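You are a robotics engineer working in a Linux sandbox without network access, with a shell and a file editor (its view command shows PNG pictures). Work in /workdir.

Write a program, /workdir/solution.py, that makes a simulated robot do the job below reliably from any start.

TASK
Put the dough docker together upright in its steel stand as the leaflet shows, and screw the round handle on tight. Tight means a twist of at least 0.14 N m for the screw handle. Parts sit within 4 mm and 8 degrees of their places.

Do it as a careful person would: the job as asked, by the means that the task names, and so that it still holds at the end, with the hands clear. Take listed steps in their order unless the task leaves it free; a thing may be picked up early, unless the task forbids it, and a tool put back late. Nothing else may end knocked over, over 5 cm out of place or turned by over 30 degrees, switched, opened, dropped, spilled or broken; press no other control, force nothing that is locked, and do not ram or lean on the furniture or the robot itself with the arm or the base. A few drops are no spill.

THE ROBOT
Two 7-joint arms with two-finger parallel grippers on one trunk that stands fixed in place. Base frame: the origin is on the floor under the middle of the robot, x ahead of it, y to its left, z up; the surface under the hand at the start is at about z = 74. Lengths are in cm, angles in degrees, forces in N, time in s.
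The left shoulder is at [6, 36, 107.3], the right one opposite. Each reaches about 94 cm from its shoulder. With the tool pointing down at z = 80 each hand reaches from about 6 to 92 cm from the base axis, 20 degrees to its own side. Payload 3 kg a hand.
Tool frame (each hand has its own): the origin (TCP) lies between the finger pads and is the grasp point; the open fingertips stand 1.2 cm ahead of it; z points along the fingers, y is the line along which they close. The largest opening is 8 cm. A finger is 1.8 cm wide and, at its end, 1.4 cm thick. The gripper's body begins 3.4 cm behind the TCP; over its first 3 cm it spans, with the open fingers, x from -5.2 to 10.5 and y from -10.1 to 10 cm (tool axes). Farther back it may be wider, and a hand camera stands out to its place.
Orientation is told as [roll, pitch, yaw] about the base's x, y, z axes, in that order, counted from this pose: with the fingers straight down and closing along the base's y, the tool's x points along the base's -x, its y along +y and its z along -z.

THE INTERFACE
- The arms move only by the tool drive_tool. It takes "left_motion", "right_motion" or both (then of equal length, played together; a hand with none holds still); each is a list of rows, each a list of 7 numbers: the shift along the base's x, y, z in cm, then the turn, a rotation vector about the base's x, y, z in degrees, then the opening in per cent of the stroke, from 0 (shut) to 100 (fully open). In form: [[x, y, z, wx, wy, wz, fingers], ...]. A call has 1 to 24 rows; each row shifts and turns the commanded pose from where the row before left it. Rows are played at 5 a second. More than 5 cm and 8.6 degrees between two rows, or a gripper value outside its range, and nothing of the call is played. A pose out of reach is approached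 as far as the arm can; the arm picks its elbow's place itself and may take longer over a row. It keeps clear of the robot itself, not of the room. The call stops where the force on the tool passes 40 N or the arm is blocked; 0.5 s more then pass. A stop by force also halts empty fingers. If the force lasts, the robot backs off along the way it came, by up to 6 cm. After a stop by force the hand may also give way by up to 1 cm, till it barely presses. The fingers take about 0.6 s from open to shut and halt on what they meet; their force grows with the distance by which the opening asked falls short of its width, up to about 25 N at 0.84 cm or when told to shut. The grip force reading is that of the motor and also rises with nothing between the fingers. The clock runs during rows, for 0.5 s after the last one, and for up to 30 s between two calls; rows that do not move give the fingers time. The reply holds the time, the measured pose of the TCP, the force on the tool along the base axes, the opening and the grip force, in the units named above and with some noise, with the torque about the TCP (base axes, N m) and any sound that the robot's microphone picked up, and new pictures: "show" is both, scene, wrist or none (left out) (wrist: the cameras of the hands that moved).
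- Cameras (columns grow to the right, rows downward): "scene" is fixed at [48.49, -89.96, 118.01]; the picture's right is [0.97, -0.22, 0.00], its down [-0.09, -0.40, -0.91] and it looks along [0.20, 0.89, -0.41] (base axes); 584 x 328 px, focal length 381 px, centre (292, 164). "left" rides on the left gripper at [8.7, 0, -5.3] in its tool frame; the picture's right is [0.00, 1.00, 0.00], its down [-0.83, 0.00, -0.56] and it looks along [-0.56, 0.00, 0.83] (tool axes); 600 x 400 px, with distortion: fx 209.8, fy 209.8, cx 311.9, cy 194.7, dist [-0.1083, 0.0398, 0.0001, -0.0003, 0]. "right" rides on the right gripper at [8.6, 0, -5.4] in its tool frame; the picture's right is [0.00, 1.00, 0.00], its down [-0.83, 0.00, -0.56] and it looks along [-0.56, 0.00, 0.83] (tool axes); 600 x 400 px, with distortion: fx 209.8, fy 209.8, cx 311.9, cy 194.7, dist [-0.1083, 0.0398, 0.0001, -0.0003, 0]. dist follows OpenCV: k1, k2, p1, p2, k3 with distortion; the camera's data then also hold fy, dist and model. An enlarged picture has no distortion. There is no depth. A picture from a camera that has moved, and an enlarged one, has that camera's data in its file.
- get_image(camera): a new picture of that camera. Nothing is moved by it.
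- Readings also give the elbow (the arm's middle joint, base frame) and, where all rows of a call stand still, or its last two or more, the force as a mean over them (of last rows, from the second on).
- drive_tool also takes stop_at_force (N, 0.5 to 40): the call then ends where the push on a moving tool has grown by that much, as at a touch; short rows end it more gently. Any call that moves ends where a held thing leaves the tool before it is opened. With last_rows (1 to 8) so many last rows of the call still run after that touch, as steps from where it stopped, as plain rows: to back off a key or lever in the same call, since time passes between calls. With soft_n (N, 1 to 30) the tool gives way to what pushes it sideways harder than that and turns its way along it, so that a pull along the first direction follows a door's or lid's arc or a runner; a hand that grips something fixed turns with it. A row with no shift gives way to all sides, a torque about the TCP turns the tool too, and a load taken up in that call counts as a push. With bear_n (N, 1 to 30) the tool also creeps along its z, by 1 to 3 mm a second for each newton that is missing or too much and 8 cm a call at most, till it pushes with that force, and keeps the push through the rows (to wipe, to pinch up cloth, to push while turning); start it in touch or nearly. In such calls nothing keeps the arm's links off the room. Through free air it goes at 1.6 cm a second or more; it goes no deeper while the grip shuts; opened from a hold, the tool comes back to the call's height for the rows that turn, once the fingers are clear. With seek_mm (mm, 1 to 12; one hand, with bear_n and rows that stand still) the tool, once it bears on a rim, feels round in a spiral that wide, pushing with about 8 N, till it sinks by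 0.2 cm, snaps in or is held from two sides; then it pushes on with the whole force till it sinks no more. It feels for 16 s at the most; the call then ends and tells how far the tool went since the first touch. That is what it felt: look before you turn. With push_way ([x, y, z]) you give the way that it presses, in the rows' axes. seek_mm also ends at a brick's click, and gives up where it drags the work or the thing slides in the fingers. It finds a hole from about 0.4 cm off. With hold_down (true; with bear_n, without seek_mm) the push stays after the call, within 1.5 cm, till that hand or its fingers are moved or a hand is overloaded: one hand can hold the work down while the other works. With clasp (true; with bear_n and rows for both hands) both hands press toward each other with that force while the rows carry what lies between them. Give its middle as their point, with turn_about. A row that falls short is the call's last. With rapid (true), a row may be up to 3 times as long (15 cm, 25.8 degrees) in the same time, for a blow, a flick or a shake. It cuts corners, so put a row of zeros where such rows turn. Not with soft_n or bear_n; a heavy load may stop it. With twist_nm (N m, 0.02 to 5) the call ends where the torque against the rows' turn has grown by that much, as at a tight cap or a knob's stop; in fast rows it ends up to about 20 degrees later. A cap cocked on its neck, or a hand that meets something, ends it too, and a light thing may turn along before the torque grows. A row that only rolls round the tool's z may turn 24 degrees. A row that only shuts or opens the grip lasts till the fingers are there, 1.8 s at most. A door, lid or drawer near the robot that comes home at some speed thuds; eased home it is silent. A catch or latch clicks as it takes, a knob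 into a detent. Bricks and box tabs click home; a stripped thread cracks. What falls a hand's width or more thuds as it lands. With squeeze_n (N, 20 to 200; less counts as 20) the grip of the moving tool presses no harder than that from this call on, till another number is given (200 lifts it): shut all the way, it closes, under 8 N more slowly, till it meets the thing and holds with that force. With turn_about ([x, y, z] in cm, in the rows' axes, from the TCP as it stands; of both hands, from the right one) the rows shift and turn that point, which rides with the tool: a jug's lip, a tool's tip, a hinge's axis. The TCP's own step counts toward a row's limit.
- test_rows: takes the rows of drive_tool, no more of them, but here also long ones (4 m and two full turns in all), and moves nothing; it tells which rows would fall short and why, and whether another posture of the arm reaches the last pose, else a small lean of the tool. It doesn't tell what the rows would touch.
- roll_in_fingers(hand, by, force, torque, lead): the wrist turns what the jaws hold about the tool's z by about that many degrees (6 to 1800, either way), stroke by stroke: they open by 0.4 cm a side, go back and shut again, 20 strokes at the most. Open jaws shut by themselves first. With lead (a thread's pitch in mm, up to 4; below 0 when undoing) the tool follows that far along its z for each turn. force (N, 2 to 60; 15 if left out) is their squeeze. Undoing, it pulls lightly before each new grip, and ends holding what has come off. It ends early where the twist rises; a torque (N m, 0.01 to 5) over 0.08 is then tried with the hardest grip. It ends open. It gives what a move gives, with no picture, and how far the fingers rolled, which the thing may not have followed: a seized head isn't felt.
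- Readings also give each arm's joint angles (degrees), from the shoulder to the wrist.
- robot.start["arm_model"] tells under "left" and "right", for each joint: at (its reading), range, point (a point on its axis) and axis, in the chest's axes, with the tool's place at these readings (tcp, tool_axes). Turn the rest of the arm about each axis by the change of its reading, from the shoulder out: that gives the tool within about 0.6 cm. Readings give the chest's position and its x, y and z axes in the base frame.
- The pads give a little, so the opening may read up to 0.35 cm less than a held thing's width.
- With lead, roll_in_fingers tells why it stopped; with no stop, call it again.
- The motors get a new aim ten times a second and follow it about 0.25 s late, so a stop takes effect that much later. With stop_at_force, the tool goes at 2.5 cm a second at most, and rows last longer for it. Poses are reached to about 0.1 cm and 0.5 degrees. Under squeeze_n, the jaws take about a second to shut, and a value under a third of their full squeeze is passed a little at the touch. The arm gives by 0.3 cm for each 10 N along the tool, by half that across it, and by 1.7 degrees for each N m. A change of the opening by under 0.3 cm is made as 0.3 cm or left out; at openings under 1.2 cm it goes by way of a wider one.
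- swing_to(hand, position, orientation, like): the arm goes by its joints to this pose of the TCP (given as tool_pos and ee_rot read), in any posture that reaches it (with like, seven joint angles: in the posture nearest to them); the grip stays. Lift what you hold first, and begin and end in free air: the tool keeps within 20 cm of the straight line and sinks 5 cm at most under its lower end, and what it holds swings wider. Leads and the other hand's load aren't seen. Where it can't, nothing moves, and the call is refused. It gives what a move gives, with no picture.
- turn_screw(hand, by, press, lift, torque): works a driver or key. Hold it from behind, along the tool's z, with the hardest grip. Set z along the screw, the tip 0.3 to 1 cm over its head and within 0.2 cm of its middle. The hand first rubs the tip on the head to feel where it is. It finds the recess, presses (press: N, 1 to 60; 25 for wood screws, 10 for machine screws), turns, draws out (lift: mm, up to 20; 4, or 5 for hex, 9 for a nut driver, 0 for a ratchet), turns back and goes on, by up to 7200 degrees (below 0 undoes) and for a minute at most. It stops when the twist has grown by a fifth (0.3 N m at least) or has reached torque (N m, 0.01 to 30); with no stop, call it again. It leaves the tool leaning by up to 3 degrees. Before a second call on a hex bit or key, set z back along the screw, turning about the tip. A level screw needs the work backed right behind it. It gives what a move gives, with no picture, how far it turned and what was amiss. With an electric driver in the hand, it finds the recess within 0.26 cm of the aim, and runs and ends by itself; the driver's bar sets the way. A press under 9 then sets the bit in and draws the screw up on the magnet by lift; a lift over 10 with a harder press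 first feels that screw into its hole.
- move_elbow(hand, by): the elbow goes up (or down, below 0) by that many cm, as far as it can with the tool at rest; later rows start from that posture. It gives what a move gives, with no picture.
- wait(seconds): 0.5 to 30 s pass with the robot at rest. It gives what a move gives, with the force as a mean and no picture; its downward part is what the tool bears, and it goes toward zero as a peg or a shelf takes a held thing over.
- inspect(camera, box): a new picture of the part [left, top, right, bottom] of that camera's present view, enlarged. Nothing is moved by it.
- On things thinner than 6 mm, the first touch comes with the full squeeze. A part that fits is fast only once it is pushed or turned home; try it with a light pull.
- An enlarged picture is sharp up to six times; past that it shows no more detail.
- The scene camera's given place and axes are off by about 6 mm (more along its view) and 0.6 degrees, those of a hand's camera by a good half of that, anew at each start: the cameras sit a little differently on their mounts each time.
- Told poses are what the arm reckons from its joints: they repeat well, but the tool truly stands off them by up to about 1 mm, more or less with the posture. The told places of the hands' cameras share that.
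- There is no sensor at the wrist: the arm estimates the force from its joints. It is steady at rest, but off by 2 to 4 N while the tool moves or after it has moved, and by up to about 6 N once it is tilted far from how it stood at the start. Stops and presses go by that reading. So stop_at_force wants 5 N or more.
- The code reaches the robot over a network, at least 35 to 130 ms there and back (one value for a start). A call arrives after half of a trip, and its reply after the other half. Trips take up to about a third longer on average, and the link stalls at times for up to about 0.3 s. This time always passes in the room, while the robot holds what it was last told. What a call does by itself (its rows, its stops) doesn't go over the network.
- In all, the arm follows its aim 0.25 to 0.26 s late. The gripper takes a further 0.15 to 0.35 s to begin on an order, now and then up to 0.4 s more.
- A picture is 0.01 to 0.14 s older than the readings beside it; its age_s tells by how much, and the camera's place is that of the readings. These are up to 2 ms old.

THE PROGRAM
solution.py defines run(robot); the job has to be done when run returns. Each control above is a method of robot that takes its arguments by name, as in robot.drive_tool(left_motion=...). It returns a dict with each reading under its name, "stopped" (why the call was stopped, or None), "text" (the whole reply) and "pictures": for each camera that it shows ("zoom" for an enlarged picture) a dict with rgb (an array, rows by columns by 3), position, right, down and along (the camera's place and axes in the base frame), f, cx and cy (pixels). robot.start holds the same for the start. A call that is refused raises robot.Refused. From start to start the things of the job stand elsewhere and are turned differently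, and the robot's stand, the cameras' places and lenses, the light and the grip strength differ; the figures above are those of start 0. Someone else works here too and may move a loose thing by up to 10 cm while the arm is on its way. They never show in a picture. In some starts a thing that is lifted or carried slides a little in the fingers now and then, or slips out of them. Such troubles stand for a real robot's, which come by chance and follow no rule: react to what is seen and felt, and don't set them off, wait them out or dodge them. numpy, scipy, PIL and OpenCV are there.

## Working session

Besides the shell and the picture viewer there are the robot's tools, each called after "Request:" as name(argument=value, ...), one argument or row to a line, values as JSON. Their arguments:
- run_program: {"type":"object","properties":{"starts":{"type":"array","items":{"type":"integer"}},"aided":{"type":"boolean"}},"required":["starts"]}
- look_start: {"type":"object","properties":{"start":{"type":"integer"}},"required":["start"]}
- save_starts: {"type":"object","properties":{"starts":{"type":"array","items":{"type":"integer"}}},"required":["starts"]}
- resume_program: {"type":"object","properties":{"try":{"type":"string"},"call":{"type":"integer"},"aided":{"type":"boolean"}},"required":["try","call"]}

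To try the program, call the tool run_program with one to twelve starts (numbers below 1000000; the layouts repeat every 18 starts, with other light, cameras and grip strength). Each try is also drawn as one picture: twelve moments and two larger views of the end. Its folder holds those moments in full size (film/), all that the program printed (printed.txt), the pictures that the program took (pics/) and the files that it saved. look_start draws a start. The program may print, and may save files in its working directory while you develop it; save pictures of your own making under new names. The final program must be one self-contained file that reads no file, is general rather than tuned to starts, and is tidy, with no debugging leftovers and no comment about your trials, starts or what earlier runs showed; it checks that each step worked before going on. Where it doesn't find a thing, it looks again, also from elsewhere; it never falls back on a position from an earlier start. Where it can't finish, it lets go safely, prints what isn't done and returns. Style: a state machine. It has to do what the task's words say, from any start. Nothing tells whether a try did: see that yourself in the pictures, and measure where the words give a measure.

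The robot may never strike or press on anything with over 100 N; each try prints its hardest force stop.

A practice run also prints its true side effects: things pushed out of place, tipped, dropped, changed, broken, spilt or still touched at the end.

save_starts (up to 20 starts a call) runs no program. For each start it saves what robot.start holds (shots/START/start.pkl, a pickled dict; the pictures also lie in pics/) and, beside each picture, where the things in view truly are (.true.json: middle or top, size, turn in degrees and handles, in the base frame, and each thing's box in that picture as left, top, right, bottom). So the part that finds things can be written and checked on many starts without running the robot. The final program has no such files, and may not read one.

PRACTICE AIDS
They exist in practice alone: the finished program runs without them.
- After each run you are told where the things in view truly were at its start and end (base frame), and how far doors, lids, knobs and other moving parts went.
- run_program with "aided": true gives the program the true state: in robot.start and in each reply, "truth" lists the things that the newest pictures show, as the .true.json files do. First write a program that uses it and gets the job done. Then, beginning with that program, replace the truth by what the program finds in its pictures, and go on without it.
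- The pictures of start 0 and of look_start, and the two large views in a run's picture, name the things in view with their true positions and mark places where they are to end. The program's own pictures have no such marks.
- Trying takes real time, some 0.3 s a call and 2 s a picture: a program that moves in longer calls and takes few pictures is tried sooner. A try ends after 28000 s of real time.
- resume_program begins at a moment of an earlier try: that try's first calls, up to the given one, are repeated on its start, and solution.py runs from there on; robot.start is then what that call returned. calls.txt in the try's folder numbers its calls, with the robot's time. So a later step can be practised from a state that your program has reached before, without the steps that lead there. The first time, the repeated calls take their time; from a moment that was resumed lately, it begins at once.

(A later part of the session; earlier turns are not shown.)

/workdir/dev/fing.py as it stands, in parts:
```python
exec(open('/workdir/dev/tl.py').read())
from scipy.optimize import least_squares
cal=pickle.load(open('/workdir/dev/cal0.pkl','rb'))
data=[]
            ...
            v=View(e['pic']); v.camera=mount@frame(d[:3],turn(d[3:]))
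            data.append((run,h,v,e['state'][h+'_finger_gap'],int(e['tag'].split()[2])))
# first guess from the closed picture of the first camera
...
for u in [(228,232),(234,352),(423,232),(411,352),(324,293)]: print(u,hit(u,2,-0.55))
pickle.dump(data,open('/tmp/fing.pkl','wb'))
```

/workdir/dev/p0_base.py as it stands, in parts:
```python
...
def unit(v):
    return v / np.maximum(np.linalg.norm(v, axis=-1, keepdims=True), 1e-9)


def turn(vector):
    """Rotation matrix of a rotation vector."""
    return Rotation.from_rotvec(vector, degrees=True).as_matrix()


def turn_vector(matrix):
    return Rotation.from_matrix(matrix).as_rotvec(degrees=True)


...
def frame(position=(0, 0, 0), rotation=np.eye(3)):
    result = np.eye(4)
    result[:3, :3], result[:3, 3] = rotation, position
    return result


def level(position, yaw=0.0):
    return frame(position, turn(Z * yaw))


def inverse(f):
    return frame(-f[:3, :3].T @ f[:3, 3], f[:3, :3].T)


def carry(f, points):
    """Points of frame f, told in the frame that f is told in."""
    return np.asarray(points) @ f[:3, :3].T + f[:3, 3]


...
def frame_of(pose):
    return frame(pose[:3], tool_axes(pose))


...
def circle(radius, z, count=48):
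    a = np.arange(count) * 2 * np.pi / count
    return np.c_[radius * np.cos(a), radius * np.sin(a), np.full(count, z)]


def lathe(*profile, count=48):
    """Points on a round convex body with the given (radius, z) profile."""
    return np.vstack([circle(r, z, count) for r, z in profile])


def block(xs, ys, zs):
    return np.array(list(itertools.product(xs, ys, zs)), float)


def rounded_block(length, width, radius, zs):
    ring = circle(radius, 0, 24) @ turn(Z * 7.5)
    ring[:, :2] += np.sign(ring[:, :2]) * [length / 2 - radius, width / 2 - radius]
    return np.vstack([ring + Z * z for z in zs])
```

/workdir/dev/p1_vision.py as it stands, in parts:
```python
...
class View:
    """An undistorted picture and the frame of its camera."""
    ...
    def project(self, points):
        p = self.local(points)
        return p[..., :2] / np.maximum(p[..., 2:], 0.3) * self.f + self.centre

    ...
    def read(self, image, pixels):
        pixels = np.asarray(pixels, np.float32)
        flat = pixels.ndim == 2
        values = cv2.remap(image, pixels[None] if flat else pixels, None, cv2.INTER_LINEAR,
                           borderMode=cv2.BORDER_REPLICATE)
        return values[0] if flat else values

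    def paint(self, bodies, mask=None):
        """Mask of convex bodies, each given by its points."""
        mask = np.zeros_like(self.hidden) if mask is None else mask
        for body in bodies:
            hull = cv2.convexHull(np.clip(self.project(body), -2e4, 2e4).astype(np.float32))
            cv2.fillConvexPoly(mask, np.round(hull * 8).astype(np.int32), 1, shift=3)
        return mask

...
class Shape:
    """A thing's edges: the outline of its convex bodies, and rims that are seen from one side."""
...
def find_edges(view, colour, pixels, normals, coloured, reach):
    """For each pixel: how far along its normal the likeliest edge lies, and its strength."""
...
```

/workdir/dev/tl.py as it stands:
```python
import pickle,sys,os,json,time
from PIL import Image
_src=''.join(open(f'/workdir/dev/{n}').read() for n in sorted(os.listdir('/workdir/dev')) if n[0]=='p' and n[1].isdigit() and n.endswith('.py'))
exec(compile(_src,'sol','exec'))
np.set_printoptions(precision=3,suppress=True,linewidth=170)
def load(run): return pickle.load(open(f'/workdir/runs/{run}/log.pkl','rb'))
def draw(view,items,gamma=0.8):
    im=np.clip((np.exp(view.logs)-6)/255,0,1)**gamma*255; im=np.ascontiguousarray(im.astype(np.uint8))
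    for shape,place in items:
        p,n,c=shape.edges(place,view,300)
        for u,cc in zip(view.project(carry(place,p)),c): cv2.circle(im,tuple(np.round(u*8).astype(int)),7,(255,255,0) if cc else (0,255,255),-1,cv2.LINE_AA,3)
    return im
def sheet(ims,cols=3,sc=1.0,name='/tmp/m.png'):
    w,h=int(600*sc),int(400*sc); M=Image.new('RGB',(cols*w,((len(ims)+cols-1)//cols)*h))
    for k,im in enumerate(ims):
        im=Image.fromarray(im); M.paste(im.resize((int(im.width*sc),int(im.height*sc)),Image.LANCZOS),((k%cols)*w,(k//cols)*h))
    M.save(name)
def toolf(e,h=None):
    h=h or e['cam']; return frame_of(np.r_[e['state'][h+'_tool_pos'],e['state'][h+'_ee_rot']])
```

```bash
cd /workdir; cat > dev/fing2.py <<'EOF'
exec(open('/workdir/dev/tl.py').read().replace("exec(compile(_src,'sol','exec'))","exec(compile(_src,'sol','exec'),globals())"))
from scipy.optimize import least_squares
data=pickle.load(open('/tmp/fing.pkl','rb'))
cams=sorted({(d[0],d[1]) for d in data})
def segs(q):
    # ordered so that the dark pad lies inside for the +y finger
    return np.array([[[q[0],q[1],0.8],[q[2],q[3],-0.45]],[[0.7,q[4],q[5]],[-0.7,q[6],q[7]]],[[0.86,0.1,q[8]],[0.86,0.7,q[9]]],[[-0.84,0.6,q[10]],[-0.84,0.05,q[11]]]])
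q0=np.array([.88,.82,.88,.81,.69,-.55,.69,-.55,.92,.92,-.55,-.55])
def pts(q,gap,sg):
    S=segs(q); t=np.linspace(0,1,14)[None,:,None]; P=S[:,:1]*(1-t)+S[:,1:]*t; D=np.broadcast_to(S[:,1:]-S[:,:1],P.shape)
    P=(P.reshape(-1,3)+[0,gap/2,0])*[1,sg,1]; D=D.reshape(-1,3)*[1,sg,1]*sg
    return P,D
x=np.r_[q0,np.zeros(6*len(cams))]
def place(x,k): d=x[12+6*k:18+6*k]; return frame(d[:3],turn(d[3:]))
for reach in (24,12,6,3,3):
    obs=[]
    for run,h,v,gap,s in data:
        k=cams.index((run,h)); F=place(x,k)
        for sg in ((s,) if s else (-1,1)):
            P,D=pts(x[:12],gap,sg); u=v.project(carry(F,P)); t=unit(v.project(carry(F,P+D*.01))-u); n=t[:,::-1]*[1,-1]
            m,st=find_edges(v,'dark',u,n,np.ones(len(u),bool),reach)
            obs.append((k,v,gap,sg,u+m[:,None]*n,n,st>0.35))
    def res(x):
        r=[]
        for k,v,gap,sg,e,n,ok in obs:
            P,_=pts(x[:12],gap,sg); r.append(((v.project(carry(place(x,k),P))-e)*n).sum(1)*ok)
        d=x[12:].reshape(-1,6)
        return np.r_[np.concatenate(r),(d/[.05,.05,.05,.12,.12,.12]).ravel()*3]
    o=least_squares(res,x,loss='cauchy',f_scale=max(1,reach/4)); x=o.x
    r=res(x)[:-36].reshape(-1,4,14); print(reach,np.median(np.abs(r),axis=(0,2)),np.mean([o_[6].mean() for o_ in obs]))
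print(segs(x[:12])); print(x[12:].reshape(-1,6))
for g in (8,6,4,2,0):
    for sg in(-1,1):
        print(g,sg,np.mean([np.median(r[i],axis=1) for i,o_ in enumerate(obs) if abs(o_[2]-g)<.3 and o_[3]==sg],0))
EOF
python3 dev/fing2.py
```

```text
24 [2.29  2.448 0.338 0.247] 0.9583333333333334
12 [0.548 0.515 0.364 0.268] 0.9413690476190474
6 [0.167 0.233 0.344 0.251] 0.8473214285714286
3 [0.211 0.251 0.33  0.248] 0.8461309523809523
3 [0.202 0.251 0.331 0.251] 0.8461309523809523
[[[ 0.861  0.945  0.8  ]
  [ 0.871  0.94  -0.45 ]]

 [[ 0.7    0.8   -0.534]
  [-0.7    0.799 -0.535]]

 [[ 0.86   0.1    1.014]
  [ 0.86   0.7    1.029]]

 [[-0.84   0.6   -0.517]
  [-0.84   0.05  -0.503]]]
[[-0.074  0.031 -0.006  0.013  0.003 -0.037]
 [-0.044 -0.024  0.04  -0.03  -0.035 -0.008]
 [ 0.008 -0.009 -0.022  0.044  0.008  0.012]
 [-0.048  0.071  0.039  0.019  0.015  0.009]
 [ 0.018  0.017 -0.039 -0.016  0.001 -0.103]
 [-0.001 -0.014  0.011 -0.07  -0.17   0.006]]
8 -1 [-0.12   0.069 -0.118  0.231]
8 1 [ 0.137 -0.279  0.295 -0.13 ]
6 -1 [-0.197 -0.171  0.202  0.126]
6 1 [ 0.274  0.142 -0.085  0.133]
4 -1 [0.218 0.474 0.464 0.114]
4 1 [ 0.089  0.175 -0.354  0.36 ]
2 -1 [-0.1   -0.063  0.53   0.078]
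2 1 [-0.127 -0.323 -0.212 -0.11 ]
0 -1 [ 0.     0.     0.082 -0.454]
0 1 [ 0.     0.    -0.367 -0.353]
```

```bash
cd /workdir; cat > dev/p2_models.py <<'EOF'
# ---------------------------------------------------------------- what things look like


def rim(radius, z, side):
    return circle(radius, z, 32)[np.r_[0:32, 0]], side * Z, False


def pads_shape(gap):
    """The edges of the two black finger pads, in the tool's frame."""
    seams = np.array([[[0.861, 0.945, 0.8], [0.871, 0.94, -0.45]], [[0.7, 0.8, -0.534], [-0.7, 0.8, -0.535]],
                      [[0.86, 0.1, 1.014], [0.86, 0.7, 1.029]], [[-0.84, 0.6, -0.517], [-0.84, 0.05, -0.503]]])
    seams = seams + Y * gap / 2
    return Shape("dark", rims=[(line, unit(X - Z), True) for line in (*seams, *(seams * [1, -1, 1])[:, ::-1])])


def ring_shape(colour, radius, height, bore):
    h = height / 2
    return Shape(colour, [lathe((radius, -h), (radius, h))],
                 [rim(r, side * h, side) for r in (radius, bore) for side in (1, -1)])


def pin_wheel_shape(q=(1.05, 1.74, 0.4, 0.33, 2.1, 0.17, 2.75, 0.54)):
    pin = lathe((q[3], 1.6), (q[3], q[4]), (q[5], q[6] - 0.08), (q[5] * 0.6, q[6]), count=12) @ turn(Y * 90).T
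    return Shape("grey", [lathe((q[0], -0.7), (q[0], 0.7), count=24), lathe((q[1], -q[2]), (q[1], q[2]), count=32)]
                 + [pin @ turn(Z * a).T for a in range(0, 360, 30)],
                 [rim(r, side * z, side) for r, z in ((q[7], 0.7), (q[0], 0.7), (q[1], q[2])) for side in (1, -1)])


def handle_shape(q=(1.15, 1.25, -1.7, 2.4, 3.0, 0.8, -3.1)):
    return Shape("grey", [lathe((q[0], -3.5), (q[0], q[4]), (q[5], 3.5), count=32), lathe((q[1], q[2]), (q[1], q[3]), count=32)])
EOF
cat > dev/fing3.py <<'EOF'
exec(open('/workdir/dev/tl.py').read().replace("exec(compile(_src,'sol','exec'))","exec(compile(_src,'sol','exec'),globals())"))
cal=pickle.load(open('/workdir/dev/cal0.pkl','rb'))
for (run,h),d in cal.items():
    L=load(run); E=[e for e in L if e['cam']==h]
    ms=[inverse(toolf(e))@View(e['pic']).camera for e in E]
    mount=frame(np.mean([m[:3,3] for m in ms],0),Rotation.from_matrix([m[:3,:3] for m in ms]).mean().as_matrix())
    S=[]
    for e in E:
        if e['tag'].startswith('finger') and e['tag'].split()[1] in('100','25'):
            v=View(e['pic']); v.camera=mount; S.append((v,pads_shape(e['state'][h+'_finger_gap'])))
    t=time.time()
    F,sc=fit(S,np.eye(4),[.4,.4,.4,.3,.3,.3],search=0.8,slack=1,reaches=(12,8,5))
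    F,sc=fit(S,F,[.4,.4,.4,.3,.3,.3],slack=.05,reaches=(6,4,3,3))
    D=inverse(mount)@inverse(F)@mount
    true=mount@frame(d[:3],turn(d[3:])); E_=(inverse(F)@mount)@inverse(true)
    print(run,h,round(sc,2),D[:3,3],turn_vector(D[:3,:3]),'| err at TCP',E_[:3,3],turn_vector(E_[:3,:3]),round(time.time()-t,2))
EOF
sed -i "s/exec(compile(_src,'sol','exec'))/exec(compile(_src,'sol','exec'),globals())/" dev/tl.py; python3 dev/fing3.py
```

```text
004_start1 left 0.94 [-0.195  0.029  0.149] [-0.171  0.21  -0.169] | err at TCP [ 0.071 -0.03   0.008] [ 0.013 -0.085  0.053] 0.08
004_start1 right 0.96 [-0.188 -0.123  0.251] [ 0.114 -0.295 -0.026] | err at TCP [ 0.043  0.023 -0.037] [ 0.03   0.03  -0.013] 0.13
004_start4 left 0.95 [ 0.311 -0.26   0.21 ] [ 0.18  -0.109  0.115] | err at TCP [-0.017 -0.016  0.038] [ 0.052 -0.055  0.073] 0.07
004_start4 right 0.88 [-0.072  0.046  0.102] [-0.208  0.136  0.163] | err at TCP [ 0.001  0.014 -0.01 ] [ 0.08   0.077 -0.007] 0.06
004_start15 left 0.96 [-0.02  -0.133 -0.256] [-0.481 -0.202  0.085] | err at TCP [-0.009  0.009  0.022] [-0.031 -0.036 -0.029] 0.06
004_start15 right 0.92 [-0.267  0.128 -0.254] [-0.213 -0.362 -0.109] | err at TCP [ 0.049 -0.071 -0.039] [-0.016 -0.143 -0.024] 0.06
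```

```bash
cd /workdir
cat >> dev/tl.py <<'EOF'
def corr_from(run):
    out={}
    L=load(run)
    for h in('left','right'):
        E=[e for e in L if e['cam']==h and e['tag'].startswith('finger') and e['tag'].split()[1] in('100','25')]
        mount=inverse(toolf(E[0]))@View(E[0]['pic']).camera; S=[]
        for e in E:
            v=View(e['pic']); v.camera=mount; S.append((v,pads_shape(e['state'][h+'_finger_gap'])))
        F,sc=fit(S,np.eye(4),[.4,.4,.4,.3,.3,.3],search=0.8,slack=1,reaches=(12,8,5))
        F,sc=fit(S,F,[.4,.4,.4,.3,.3,.3],slack=.05,reaches=(6,4,3,3))
        out[h]=inverse(mount)@inverse(F)@mount
    return out
def views(run,corr,tone=(.25,-.40,4.85)):
    V=[]
    for e in load(run):
        v=View(e['pic'],tone); v.tag=e['tag']; v.e=e
        if e['cam']!='scene': v.camera=v.camera@corr[e['cam']]; v.tool=toolf(e)
        V.append(v)
    return V
def tune(make,q,vs,guess,spread,steps,rounds=3,search=0.5):
    q=np.array(q,float); P=[fit([(v,make(q)) for v in g],G,spread,search=search)[0] for g,G in zip(vs,guess)]
    def cost(q):
        s=make(q); return np.mean([fit([(v,s) for v in g],p,spread,reaches=(5,4,3,3))[1] for g,p in zip(vs,P)])
    best=cost(q)
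    for r in range(rounds):
        for i in range(len(q)):
            for sg in(1,-1):
                while steps[i]:
                    t=q.copy(); t[i]+=sg*steps[i]/2**r; c=cost(t)
                    if c>best+1e-3: best,q=c,t
                    else: break
        P=[fit([(v,make(q)) for v in g],p,spread,reaches=(8,5,4,3))[0] for g,p in zip(vs,P)]
    return q,best,P
EOF
cat > dev/dims.py <<'EOF'
exec(open('/workdir/dev/tl.py').read())
C=corr_from('004_start4'); A=views('005_start4',C); B=views('006_start4',C)
sp=[1,1,1,10,10,20]; ims=[]
def held(v,yaw=0): return frame(carry(v.tool,[0,0,.7]),turn(Z*yaw))
q,b,P=tune(pin_wheel_shape,(1.05, 1.74, 0.4, 0.33, 2.1, 0.17, 2.75, 0.54),[[A[10]],[A[11]],[A[12]]],[level([48.3,27,74.7],0),held(A[11]),held(A[12])],sp,[.04,.04,.04,.03,.1,.03,0,.02])
print(q,b,P[0][:3,3],turn_vector(P[0][:3,:3]),[carry(inverse(v.tool),p[:3,3]) for v,p in zip(A[11:13],P[1:])])
ims+=[draw(A[10],[(pin_wheel_shape(q),P[0])]),draw(A[12],[(pin_wheel_shape(q),P[2])])]
mk=lambda q:ring_shape('red',2.6,q[0],q[1])
q,b,P=tune(mk,(1,.54),[[A[7]],[A[8]],[A[9]]],[level([45.5,-31.7,74.5]),held(A[8]),held(A[9])],sp,[.03,.02]); print(q,b,P[0][:3,3],[carry(inverse(v.tool),p[:3,3]) for v,p in zip(A[8:10],P[1:])])
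ims+=[draw(A[9],[(mk(q),P[2])])]
mk=lambda q:ring_shape('blue',1.1,q[0],q[1])
q,b,P=tune(mk,(1,.54),[[A[13]],[A[14]],[A[15]]],[level([58.5,-22.8,75.7]),held(A[14]),held(A[15])],sp,[.03,.02]); print(q,b,P[0][:3,3],[carry(inverse(v.tool),p[:3,3]) for v,p in zip(A[14:16],P[1:])])
ims+=[draw(A[14],[(mk(q),P[1])])]
H=[v for v in B if v.tag=='handle']
G=frame([59.85,-33.35,76.4],turn(Z*36)@turn(Y*90))
q,b,P=tune(handle_shape,(1.15, 1.25, -1.7, 2.4, 3.0, 0.8),[H],[G],sp,[.03,.03,.2,.2,.1,.06]); print(q,b,P[0][:3,3],P[0][:3,2])
ims+=[draw(v,[(handle_shape(q),P[0])]) for v in (H[1],H[4])]
sheet(ims)
EOF
python3 dev/dims.py
```

```text
[1.09  1.8   0.4   0.36  2.075 0.2   2.75  0.53 ] 0.5925089139524529 [48.336 27.002 74.674] [-0.004 -0.572 -0.78 ] [array([-0.008, -0.039,  0.641]), array([-0.04 , -0.039,  0.638])]
[0.977 0.54 ] 0.8534276372026247 [ 45.44  -31.662  74.447] [array([0.041, 0.014, 0.874]), array([ 0.012, -0.013,  0.905])]
[1.   0.54] 0.8037974130686155 [ 58.459 -22.773  75.644] [array([-0.068, -0.016,  0.991]), array([-0.126,  0.028,  1.055])]
[ 1.18   1.235 -1.5    2.6    3.05   0.8  ] 0.7522246107835614 [ 59.742 -33.243  76.483] [ 0.787  0.617 -0.006]
```

View /tmp/m.png

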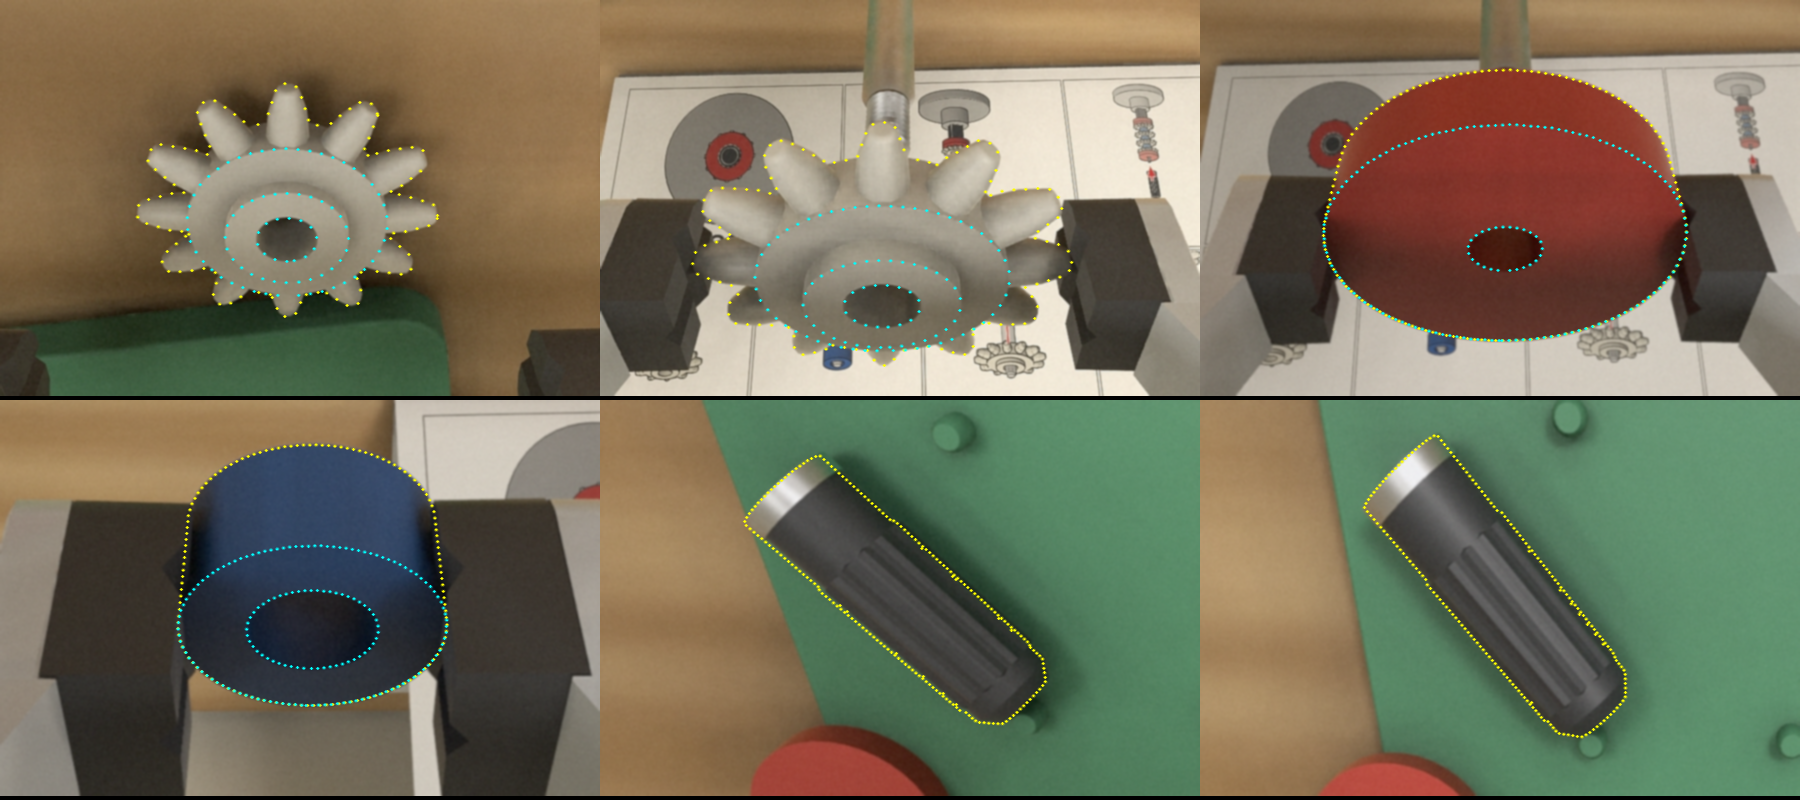

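```bash
cd /workdir; cat > dev/dims2.py <<'EOF'
exec(open('/workdir/dev/tl.py').read())
C=corr_from('004_start4'); A=views('005_start4',C); B=views('006_start4',C); K=views('004_start4',C)
fl=[1,1,.02,.01,.01,5]; ims=[]
def stand(q):
    sock=np.array([[.95,1.25,5.2],[-.95,1.25,5.2],[-.95,-1.25,5.2],[.95,-1.25,5.2],[.95,1.25,5.2]])
    return Shape('any',[lathe((q[0],0),(q[0],q[1]))],[(sock,Z,False),rim(q[2],5.2,1),rim(q[0],q[1],1)])
q,b,P=tune(stand,(7,1.6,2.6),[[v for v in B if v.tag=='stand']+[v for v in K if v.tag=='socket'][8:]],[level([64.5,-3.5,74])],fl,[.05,.2,.05]); print('stand',q,b,P[0][:3,3],turn_vector(P[0][:3,:3]))
ims+=[draw(v,[(stand(q),P[0])]) for v in B if v.tag=='stand'][1:]
def axle(q):
    return Shape('any',[rounded_block(q[0],q[1],q[2],(0,q[3])),lathe((1.3,q[3]),(1.3,7.6),count=32),lathe((.5,7.6),(.5,18.2),count=24),lathe((q[4],18.2),(q[4],19.6-q[5]),(q[4]-q[5],19.6),count=24)],[rim(1.3,7.6,1)])
q,b,P=tune(axle,(1.8,2.4,.3,7.0,.4,.1),[[A[0],A[1],A[2]]+[v for v in B if v.tag=='holder'],[A[4]],[A[6]]],[level([70.5,-22,75.2]),level([70.45,-22,81.25]),level([64.5,-3.5,81.25])],[.3,.3,.1,1,1,3],[.04,.04,.1,.1,.02,.03],search=.3); print('axle',q,b,[(p[:3,3],turn_vector(p[:3,:3])) for p in P])
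ims+=[draw(A[1],[(axle(q),P[0])]),draw(A[6],[(axle(q),P[2])])]
def board(q): return Shape('green',[rounded_block(q[0],q[1],q[2],(0,q[3]))])
Bv=[v for v in B if v.tag=='board']
q,b,P=tune(board,(23,20,1.2,1.2),[Bv[:5]],[level([63.5,-27.5,74])],fl,[.1,.1,.2,.05]); print('board',q,b,P[0][:3,3],turn_vector(P[0][:3,:3]))
q2,b,P2=tune(board,(21,20,1.2,1.2),[Bv[5:]],[level([62.6,22,74],9)],fl,[.1,.1,.2,.05]); print('board2',q2,b,P2[0][:3,3],turn_vector(P2[0][:3,:3]))
# top views in the boards' frames
def ortho(v,F,z):
    g=np.stack(np.meshgrid(np.linspace(-15,15,600),np.linspace(-10,10,400)),-1); pts=carry(F,np.dstack([g,np.full(g.shape[:2],z)]))
    im=np.ascontiguousarray((np.clip((np.exp(v.read(v.logs,v.project(pts)))-6)/255,0,1)**.7*255).astype(np.uint8))
    for x in range(-14,15,2): cv2.line(im,(300+x*20,0),(300+x*20,399),(255,255,255) if x==0 else (90,90,90))
    for y in range(-10,11,2): cv2.line(im,(0,200+y*20),(599,200+y*20),(255,255,255) if y==0 else (90,90,90))
    return im
ims+=[ortho(Bv[2],P[0],2.0),ortho(Bv[3],P[0],2.0),ortho(Bv[7],P2[0],2.0)]
ims+=[ortho(Bv[2],P[0],4.2),ortho(Bv[3],P[0],2.7),ortho(Bv[0],P[0],2.7)]
sheet(ims)
EOF
python3 dev/dims2.py
```

```text
stand [7.012 1.9   2.575] 0.6567818330913069 [64.522 -3.507 73.785] [-0.006 -0.026  0.036]
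axle [1.6  2.36 0.3  6.8  0.4  0.1 ] 0.8423343852253584 [(array([ 70.394, -22.03 ,  75.138]), array([-0.068,  0.211,  1.037])), (array([ 70.396, -22.003,  81.174]), array([ 0.071, -0.006,  0.676])), (array([64.45 , -3.519, 81.254]), array([ 0.002, -0.239,  0.434]))]
board [22.9 20.   1.3  1.1] 0.8207722733870989 [ 63.452 -27.535  73.871] [-0.004  0.005 -0.076]
board2 [20.85 19.9   1.3   1.2 ] 0.8526752399343309 [62.668 21.91  73.909] [-0.006  0.003  9.257]
```

View /tmp/m.png

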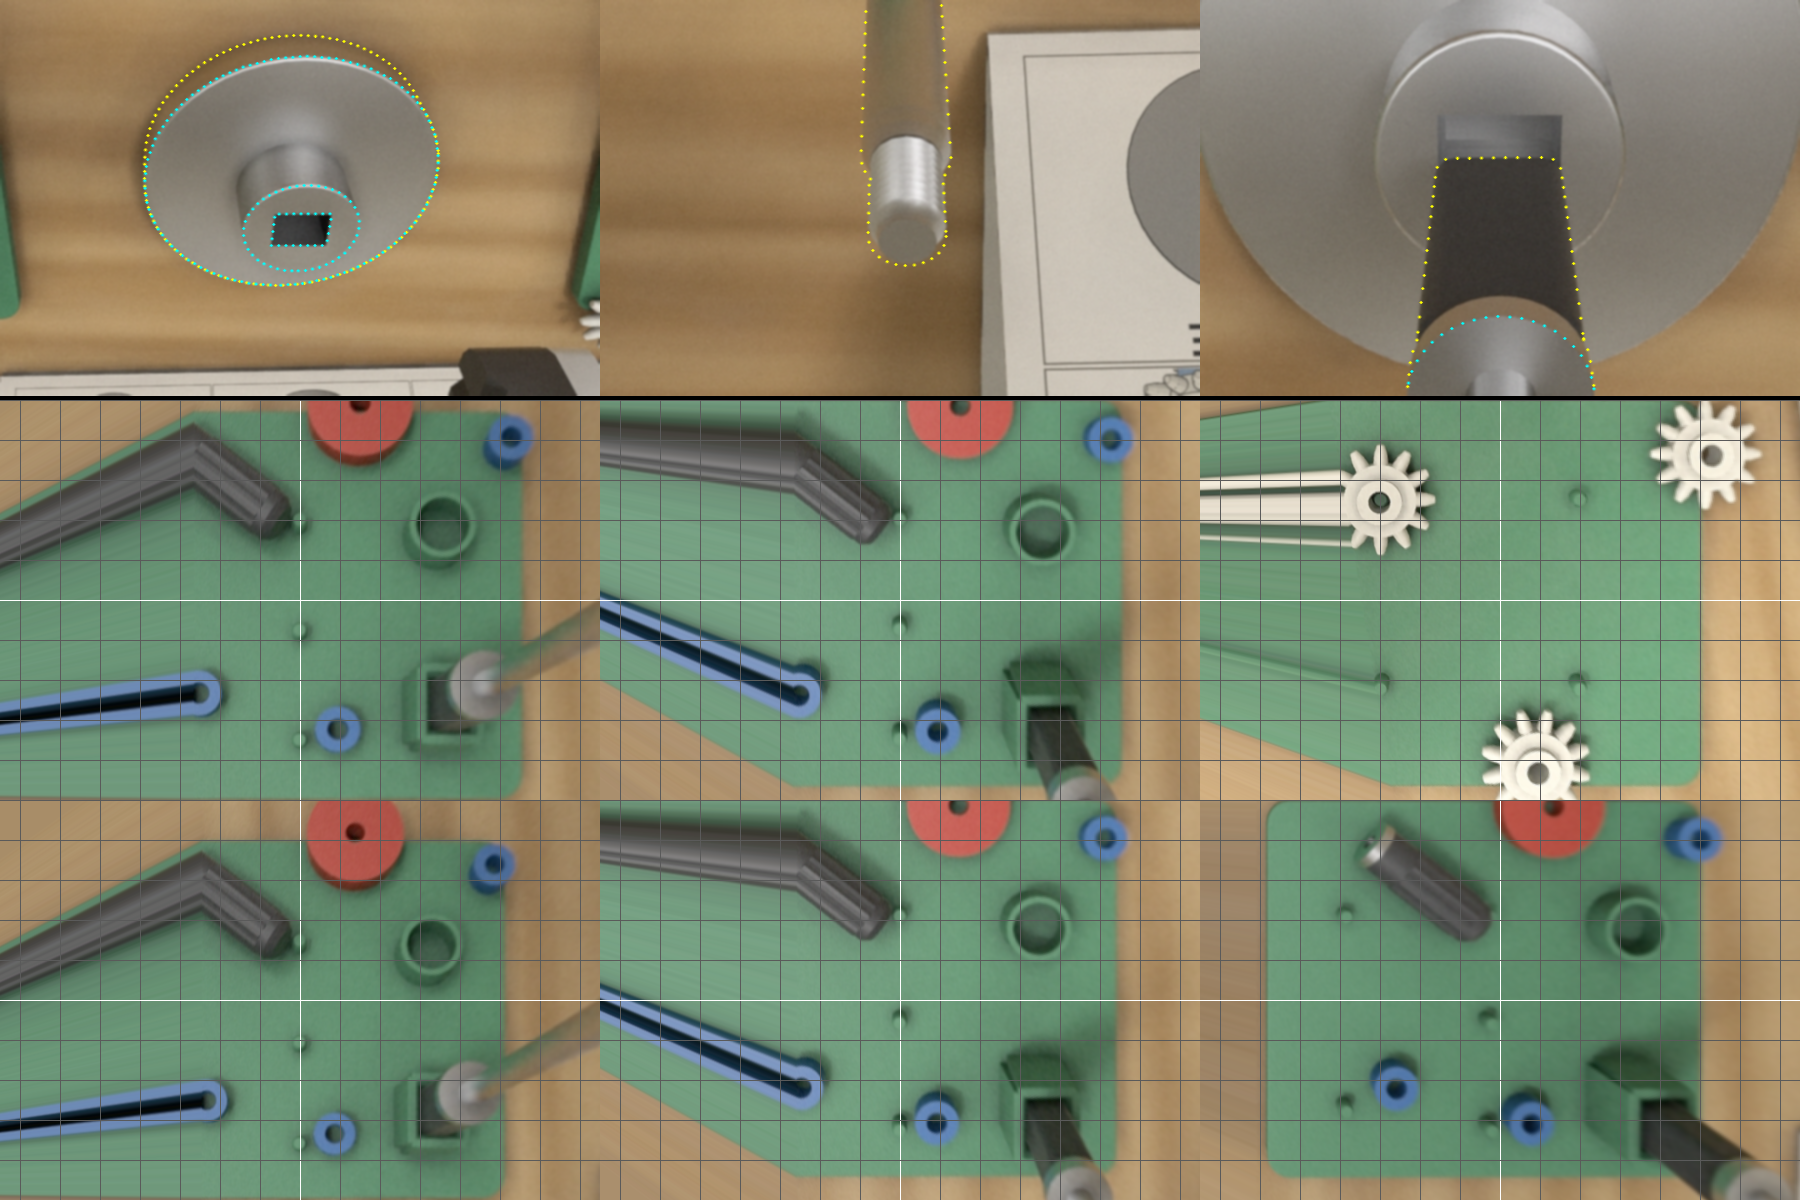

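```bash
cd /workdir; cat > dev/dims3.py <<'EOF'
exec(open('/workdir/dev/tl.py').read())
C=corr_from('004_start4'); A=views('005_start4',C); B=views('006_start4',C)
ims=[]
def axle(q):
    return Shape('any',[rounded_block(q[0],q[1],q[2],(q[4],q[3])),rounded_block(q[0]-2*q[4],q[1]-2*q[4],q[2],(0,q[3])),lathe((1.3,q[3]),(1.3,7.6),count=32),lathe((.5,7.6),(.5,18.2),count=24)],[rim(1.3,7.6,1)])
for g in ([A[3]],):
  q,b,P=tune(axle,(1.8,2.4,.3,7.0,.1),[g],[level([70.45,-22,81.25])],[1,1,1,1,1,.5],[.05,0,.1,.1,.05],search=1.5); print('axle',q,b,[(p[:3,3],turn_vector(p[:3,:3])) for p in P])
ims+=[draw(A[3],[(axle(q),P[0])])]
def leaf(q): return Shape('grey',[np.array([[0,-21,q[2]],[0,21,q[2]],[q[0],-21,q[1]],[q[0],21,q[1]]])])
W=[v for v in B if v.tag=='wide']
for v in W:
    v.paint([carry(v.tool,block([-1.2,1.2],[s*3.7,s*6.8],[-3.5,1.3])) for s in(1,-1)]+[carry(v.tool,block([-5,3.4],[-10,10],[-3.3,-6]))],v.hidden)
G=level([90-9.65,1.8-.3,74],2)
q,b,P=tune(leaf,(14,26.5,.2),[W[1:3]+W[5:9]],[G],[1,1,.05,.01,.01,3],[.3,0,.1],search=1); print('leaf',q,b,P[0][:3,3],turn_vector(P[0][:3,:3]))
ims+=[draw(W[6],[(leaf(q),P[0])])]
cube=block([-1.3,1.3],[-1.3,1.3],[-1.3,1.3])@turn(Y*-34.3).T+[9.1,0,-6.1]
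hand=[np.vstack([block([-1.6,1.6],[-9.6,9.6],[-3.4]),block([-2.2,2.2],[-10.1,10.1],[-4.4]),block([-3.0,3.0],[-10.1,10.1],[-9,-11.5])]),cube,block([-5.2,-2],[-1.8,1.8],[-3.4,-7.6]),lathe((4.4,-11),(4.4,-28))]
hand+=[np.vstack([block([-.9,.9],[s*4,s*5.4],[1.2,-.6])]) for s in(1,-1)]+[np.vstack([block([-.9,.9],[s*4.7,s*5.5],[-.6]),block([-1.1,1.1],[s*5.4,s*6.6],[-2.4,-3.4])]) for s in(1,-1)]
hand+=[block([0,9.5],[-2.6,2.6],[-11.3,-15.2])@turn(Z*-45).T]
S=[v for v in B if v.tag=='hand']
T=[frame_of(np.r_[v.e['state']['right_tool_pos'],v.e['state']['right_ee_rot']]) for v in S]
F,sc=fit([(S[1],Shape('any',[cube])),],T[1],[.5,.5,.5,.1,.1,.1],search=2); print(inverse(T[1])@F,sc)
for i in(0,1,3,5):
    im=draw(S[i],[(Shape('any',[b]),T[i]) for b in hand]); ims.append(im)
sheet(ims)
EOF
python3 dev/dims3.py
```

```text
axle [1.75 2.4  0.3  7.   0.15] 0.9655358810310539 [(array([ 69.812, -20.88 ,  81.125]), array([ 0.239, -0.181, -1.779]))]
leaf [14.6 26.5  0.1] 0.7332374483273715 [80.063  1.349 74.215] [0.005 0.    1.521]
[[ 1.    -0.    -0.     0.942]
 [ 0.     1.    -0.001  2.024]
 [ 0.     0.001  1.     0.041]
 [ 0.     0.     0.     1.   ]] 0.6000427188031957
```

View /tmp/m.png

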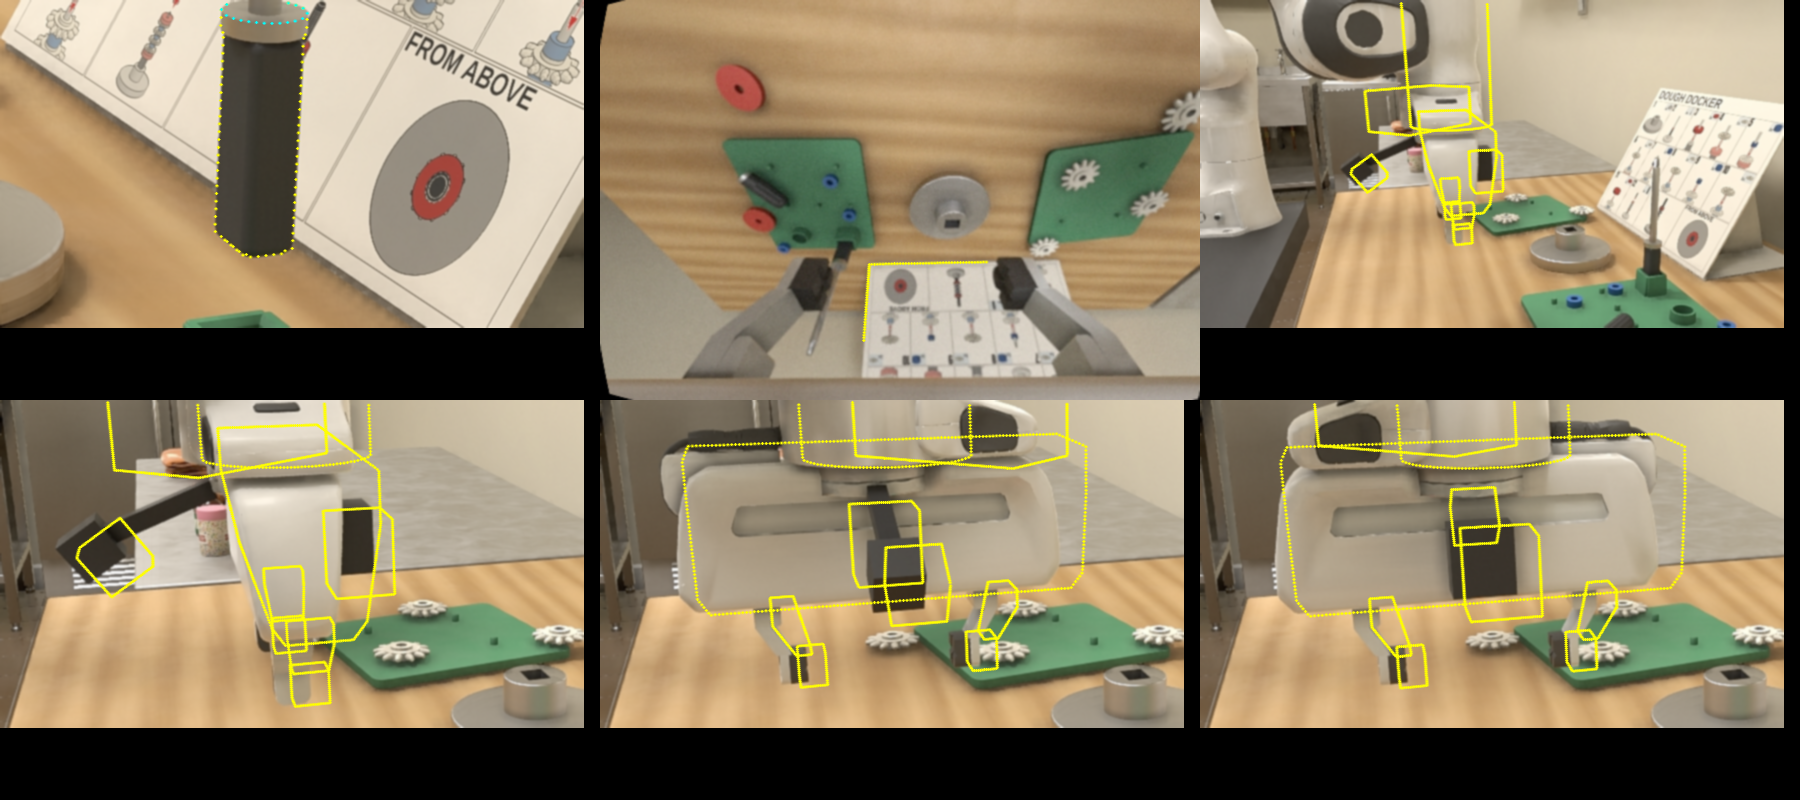

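```bash
cd /workdir; ls; ls dev runs
```

```text
dev
mont.py
pics
runs
shots
solution.py
start0
dev:
cal0.pkl
cal0.py
dims.py
dims2.py
dims3.py
exlib.py
fing.py
fing2.py
fing3.py
p0_base.py
p1_vision.py
p2_models.py
show.py
tl.py

runs:
002_start0
003_start0
004_start1
004_start15
004_start4
005_start4
006_start4
```

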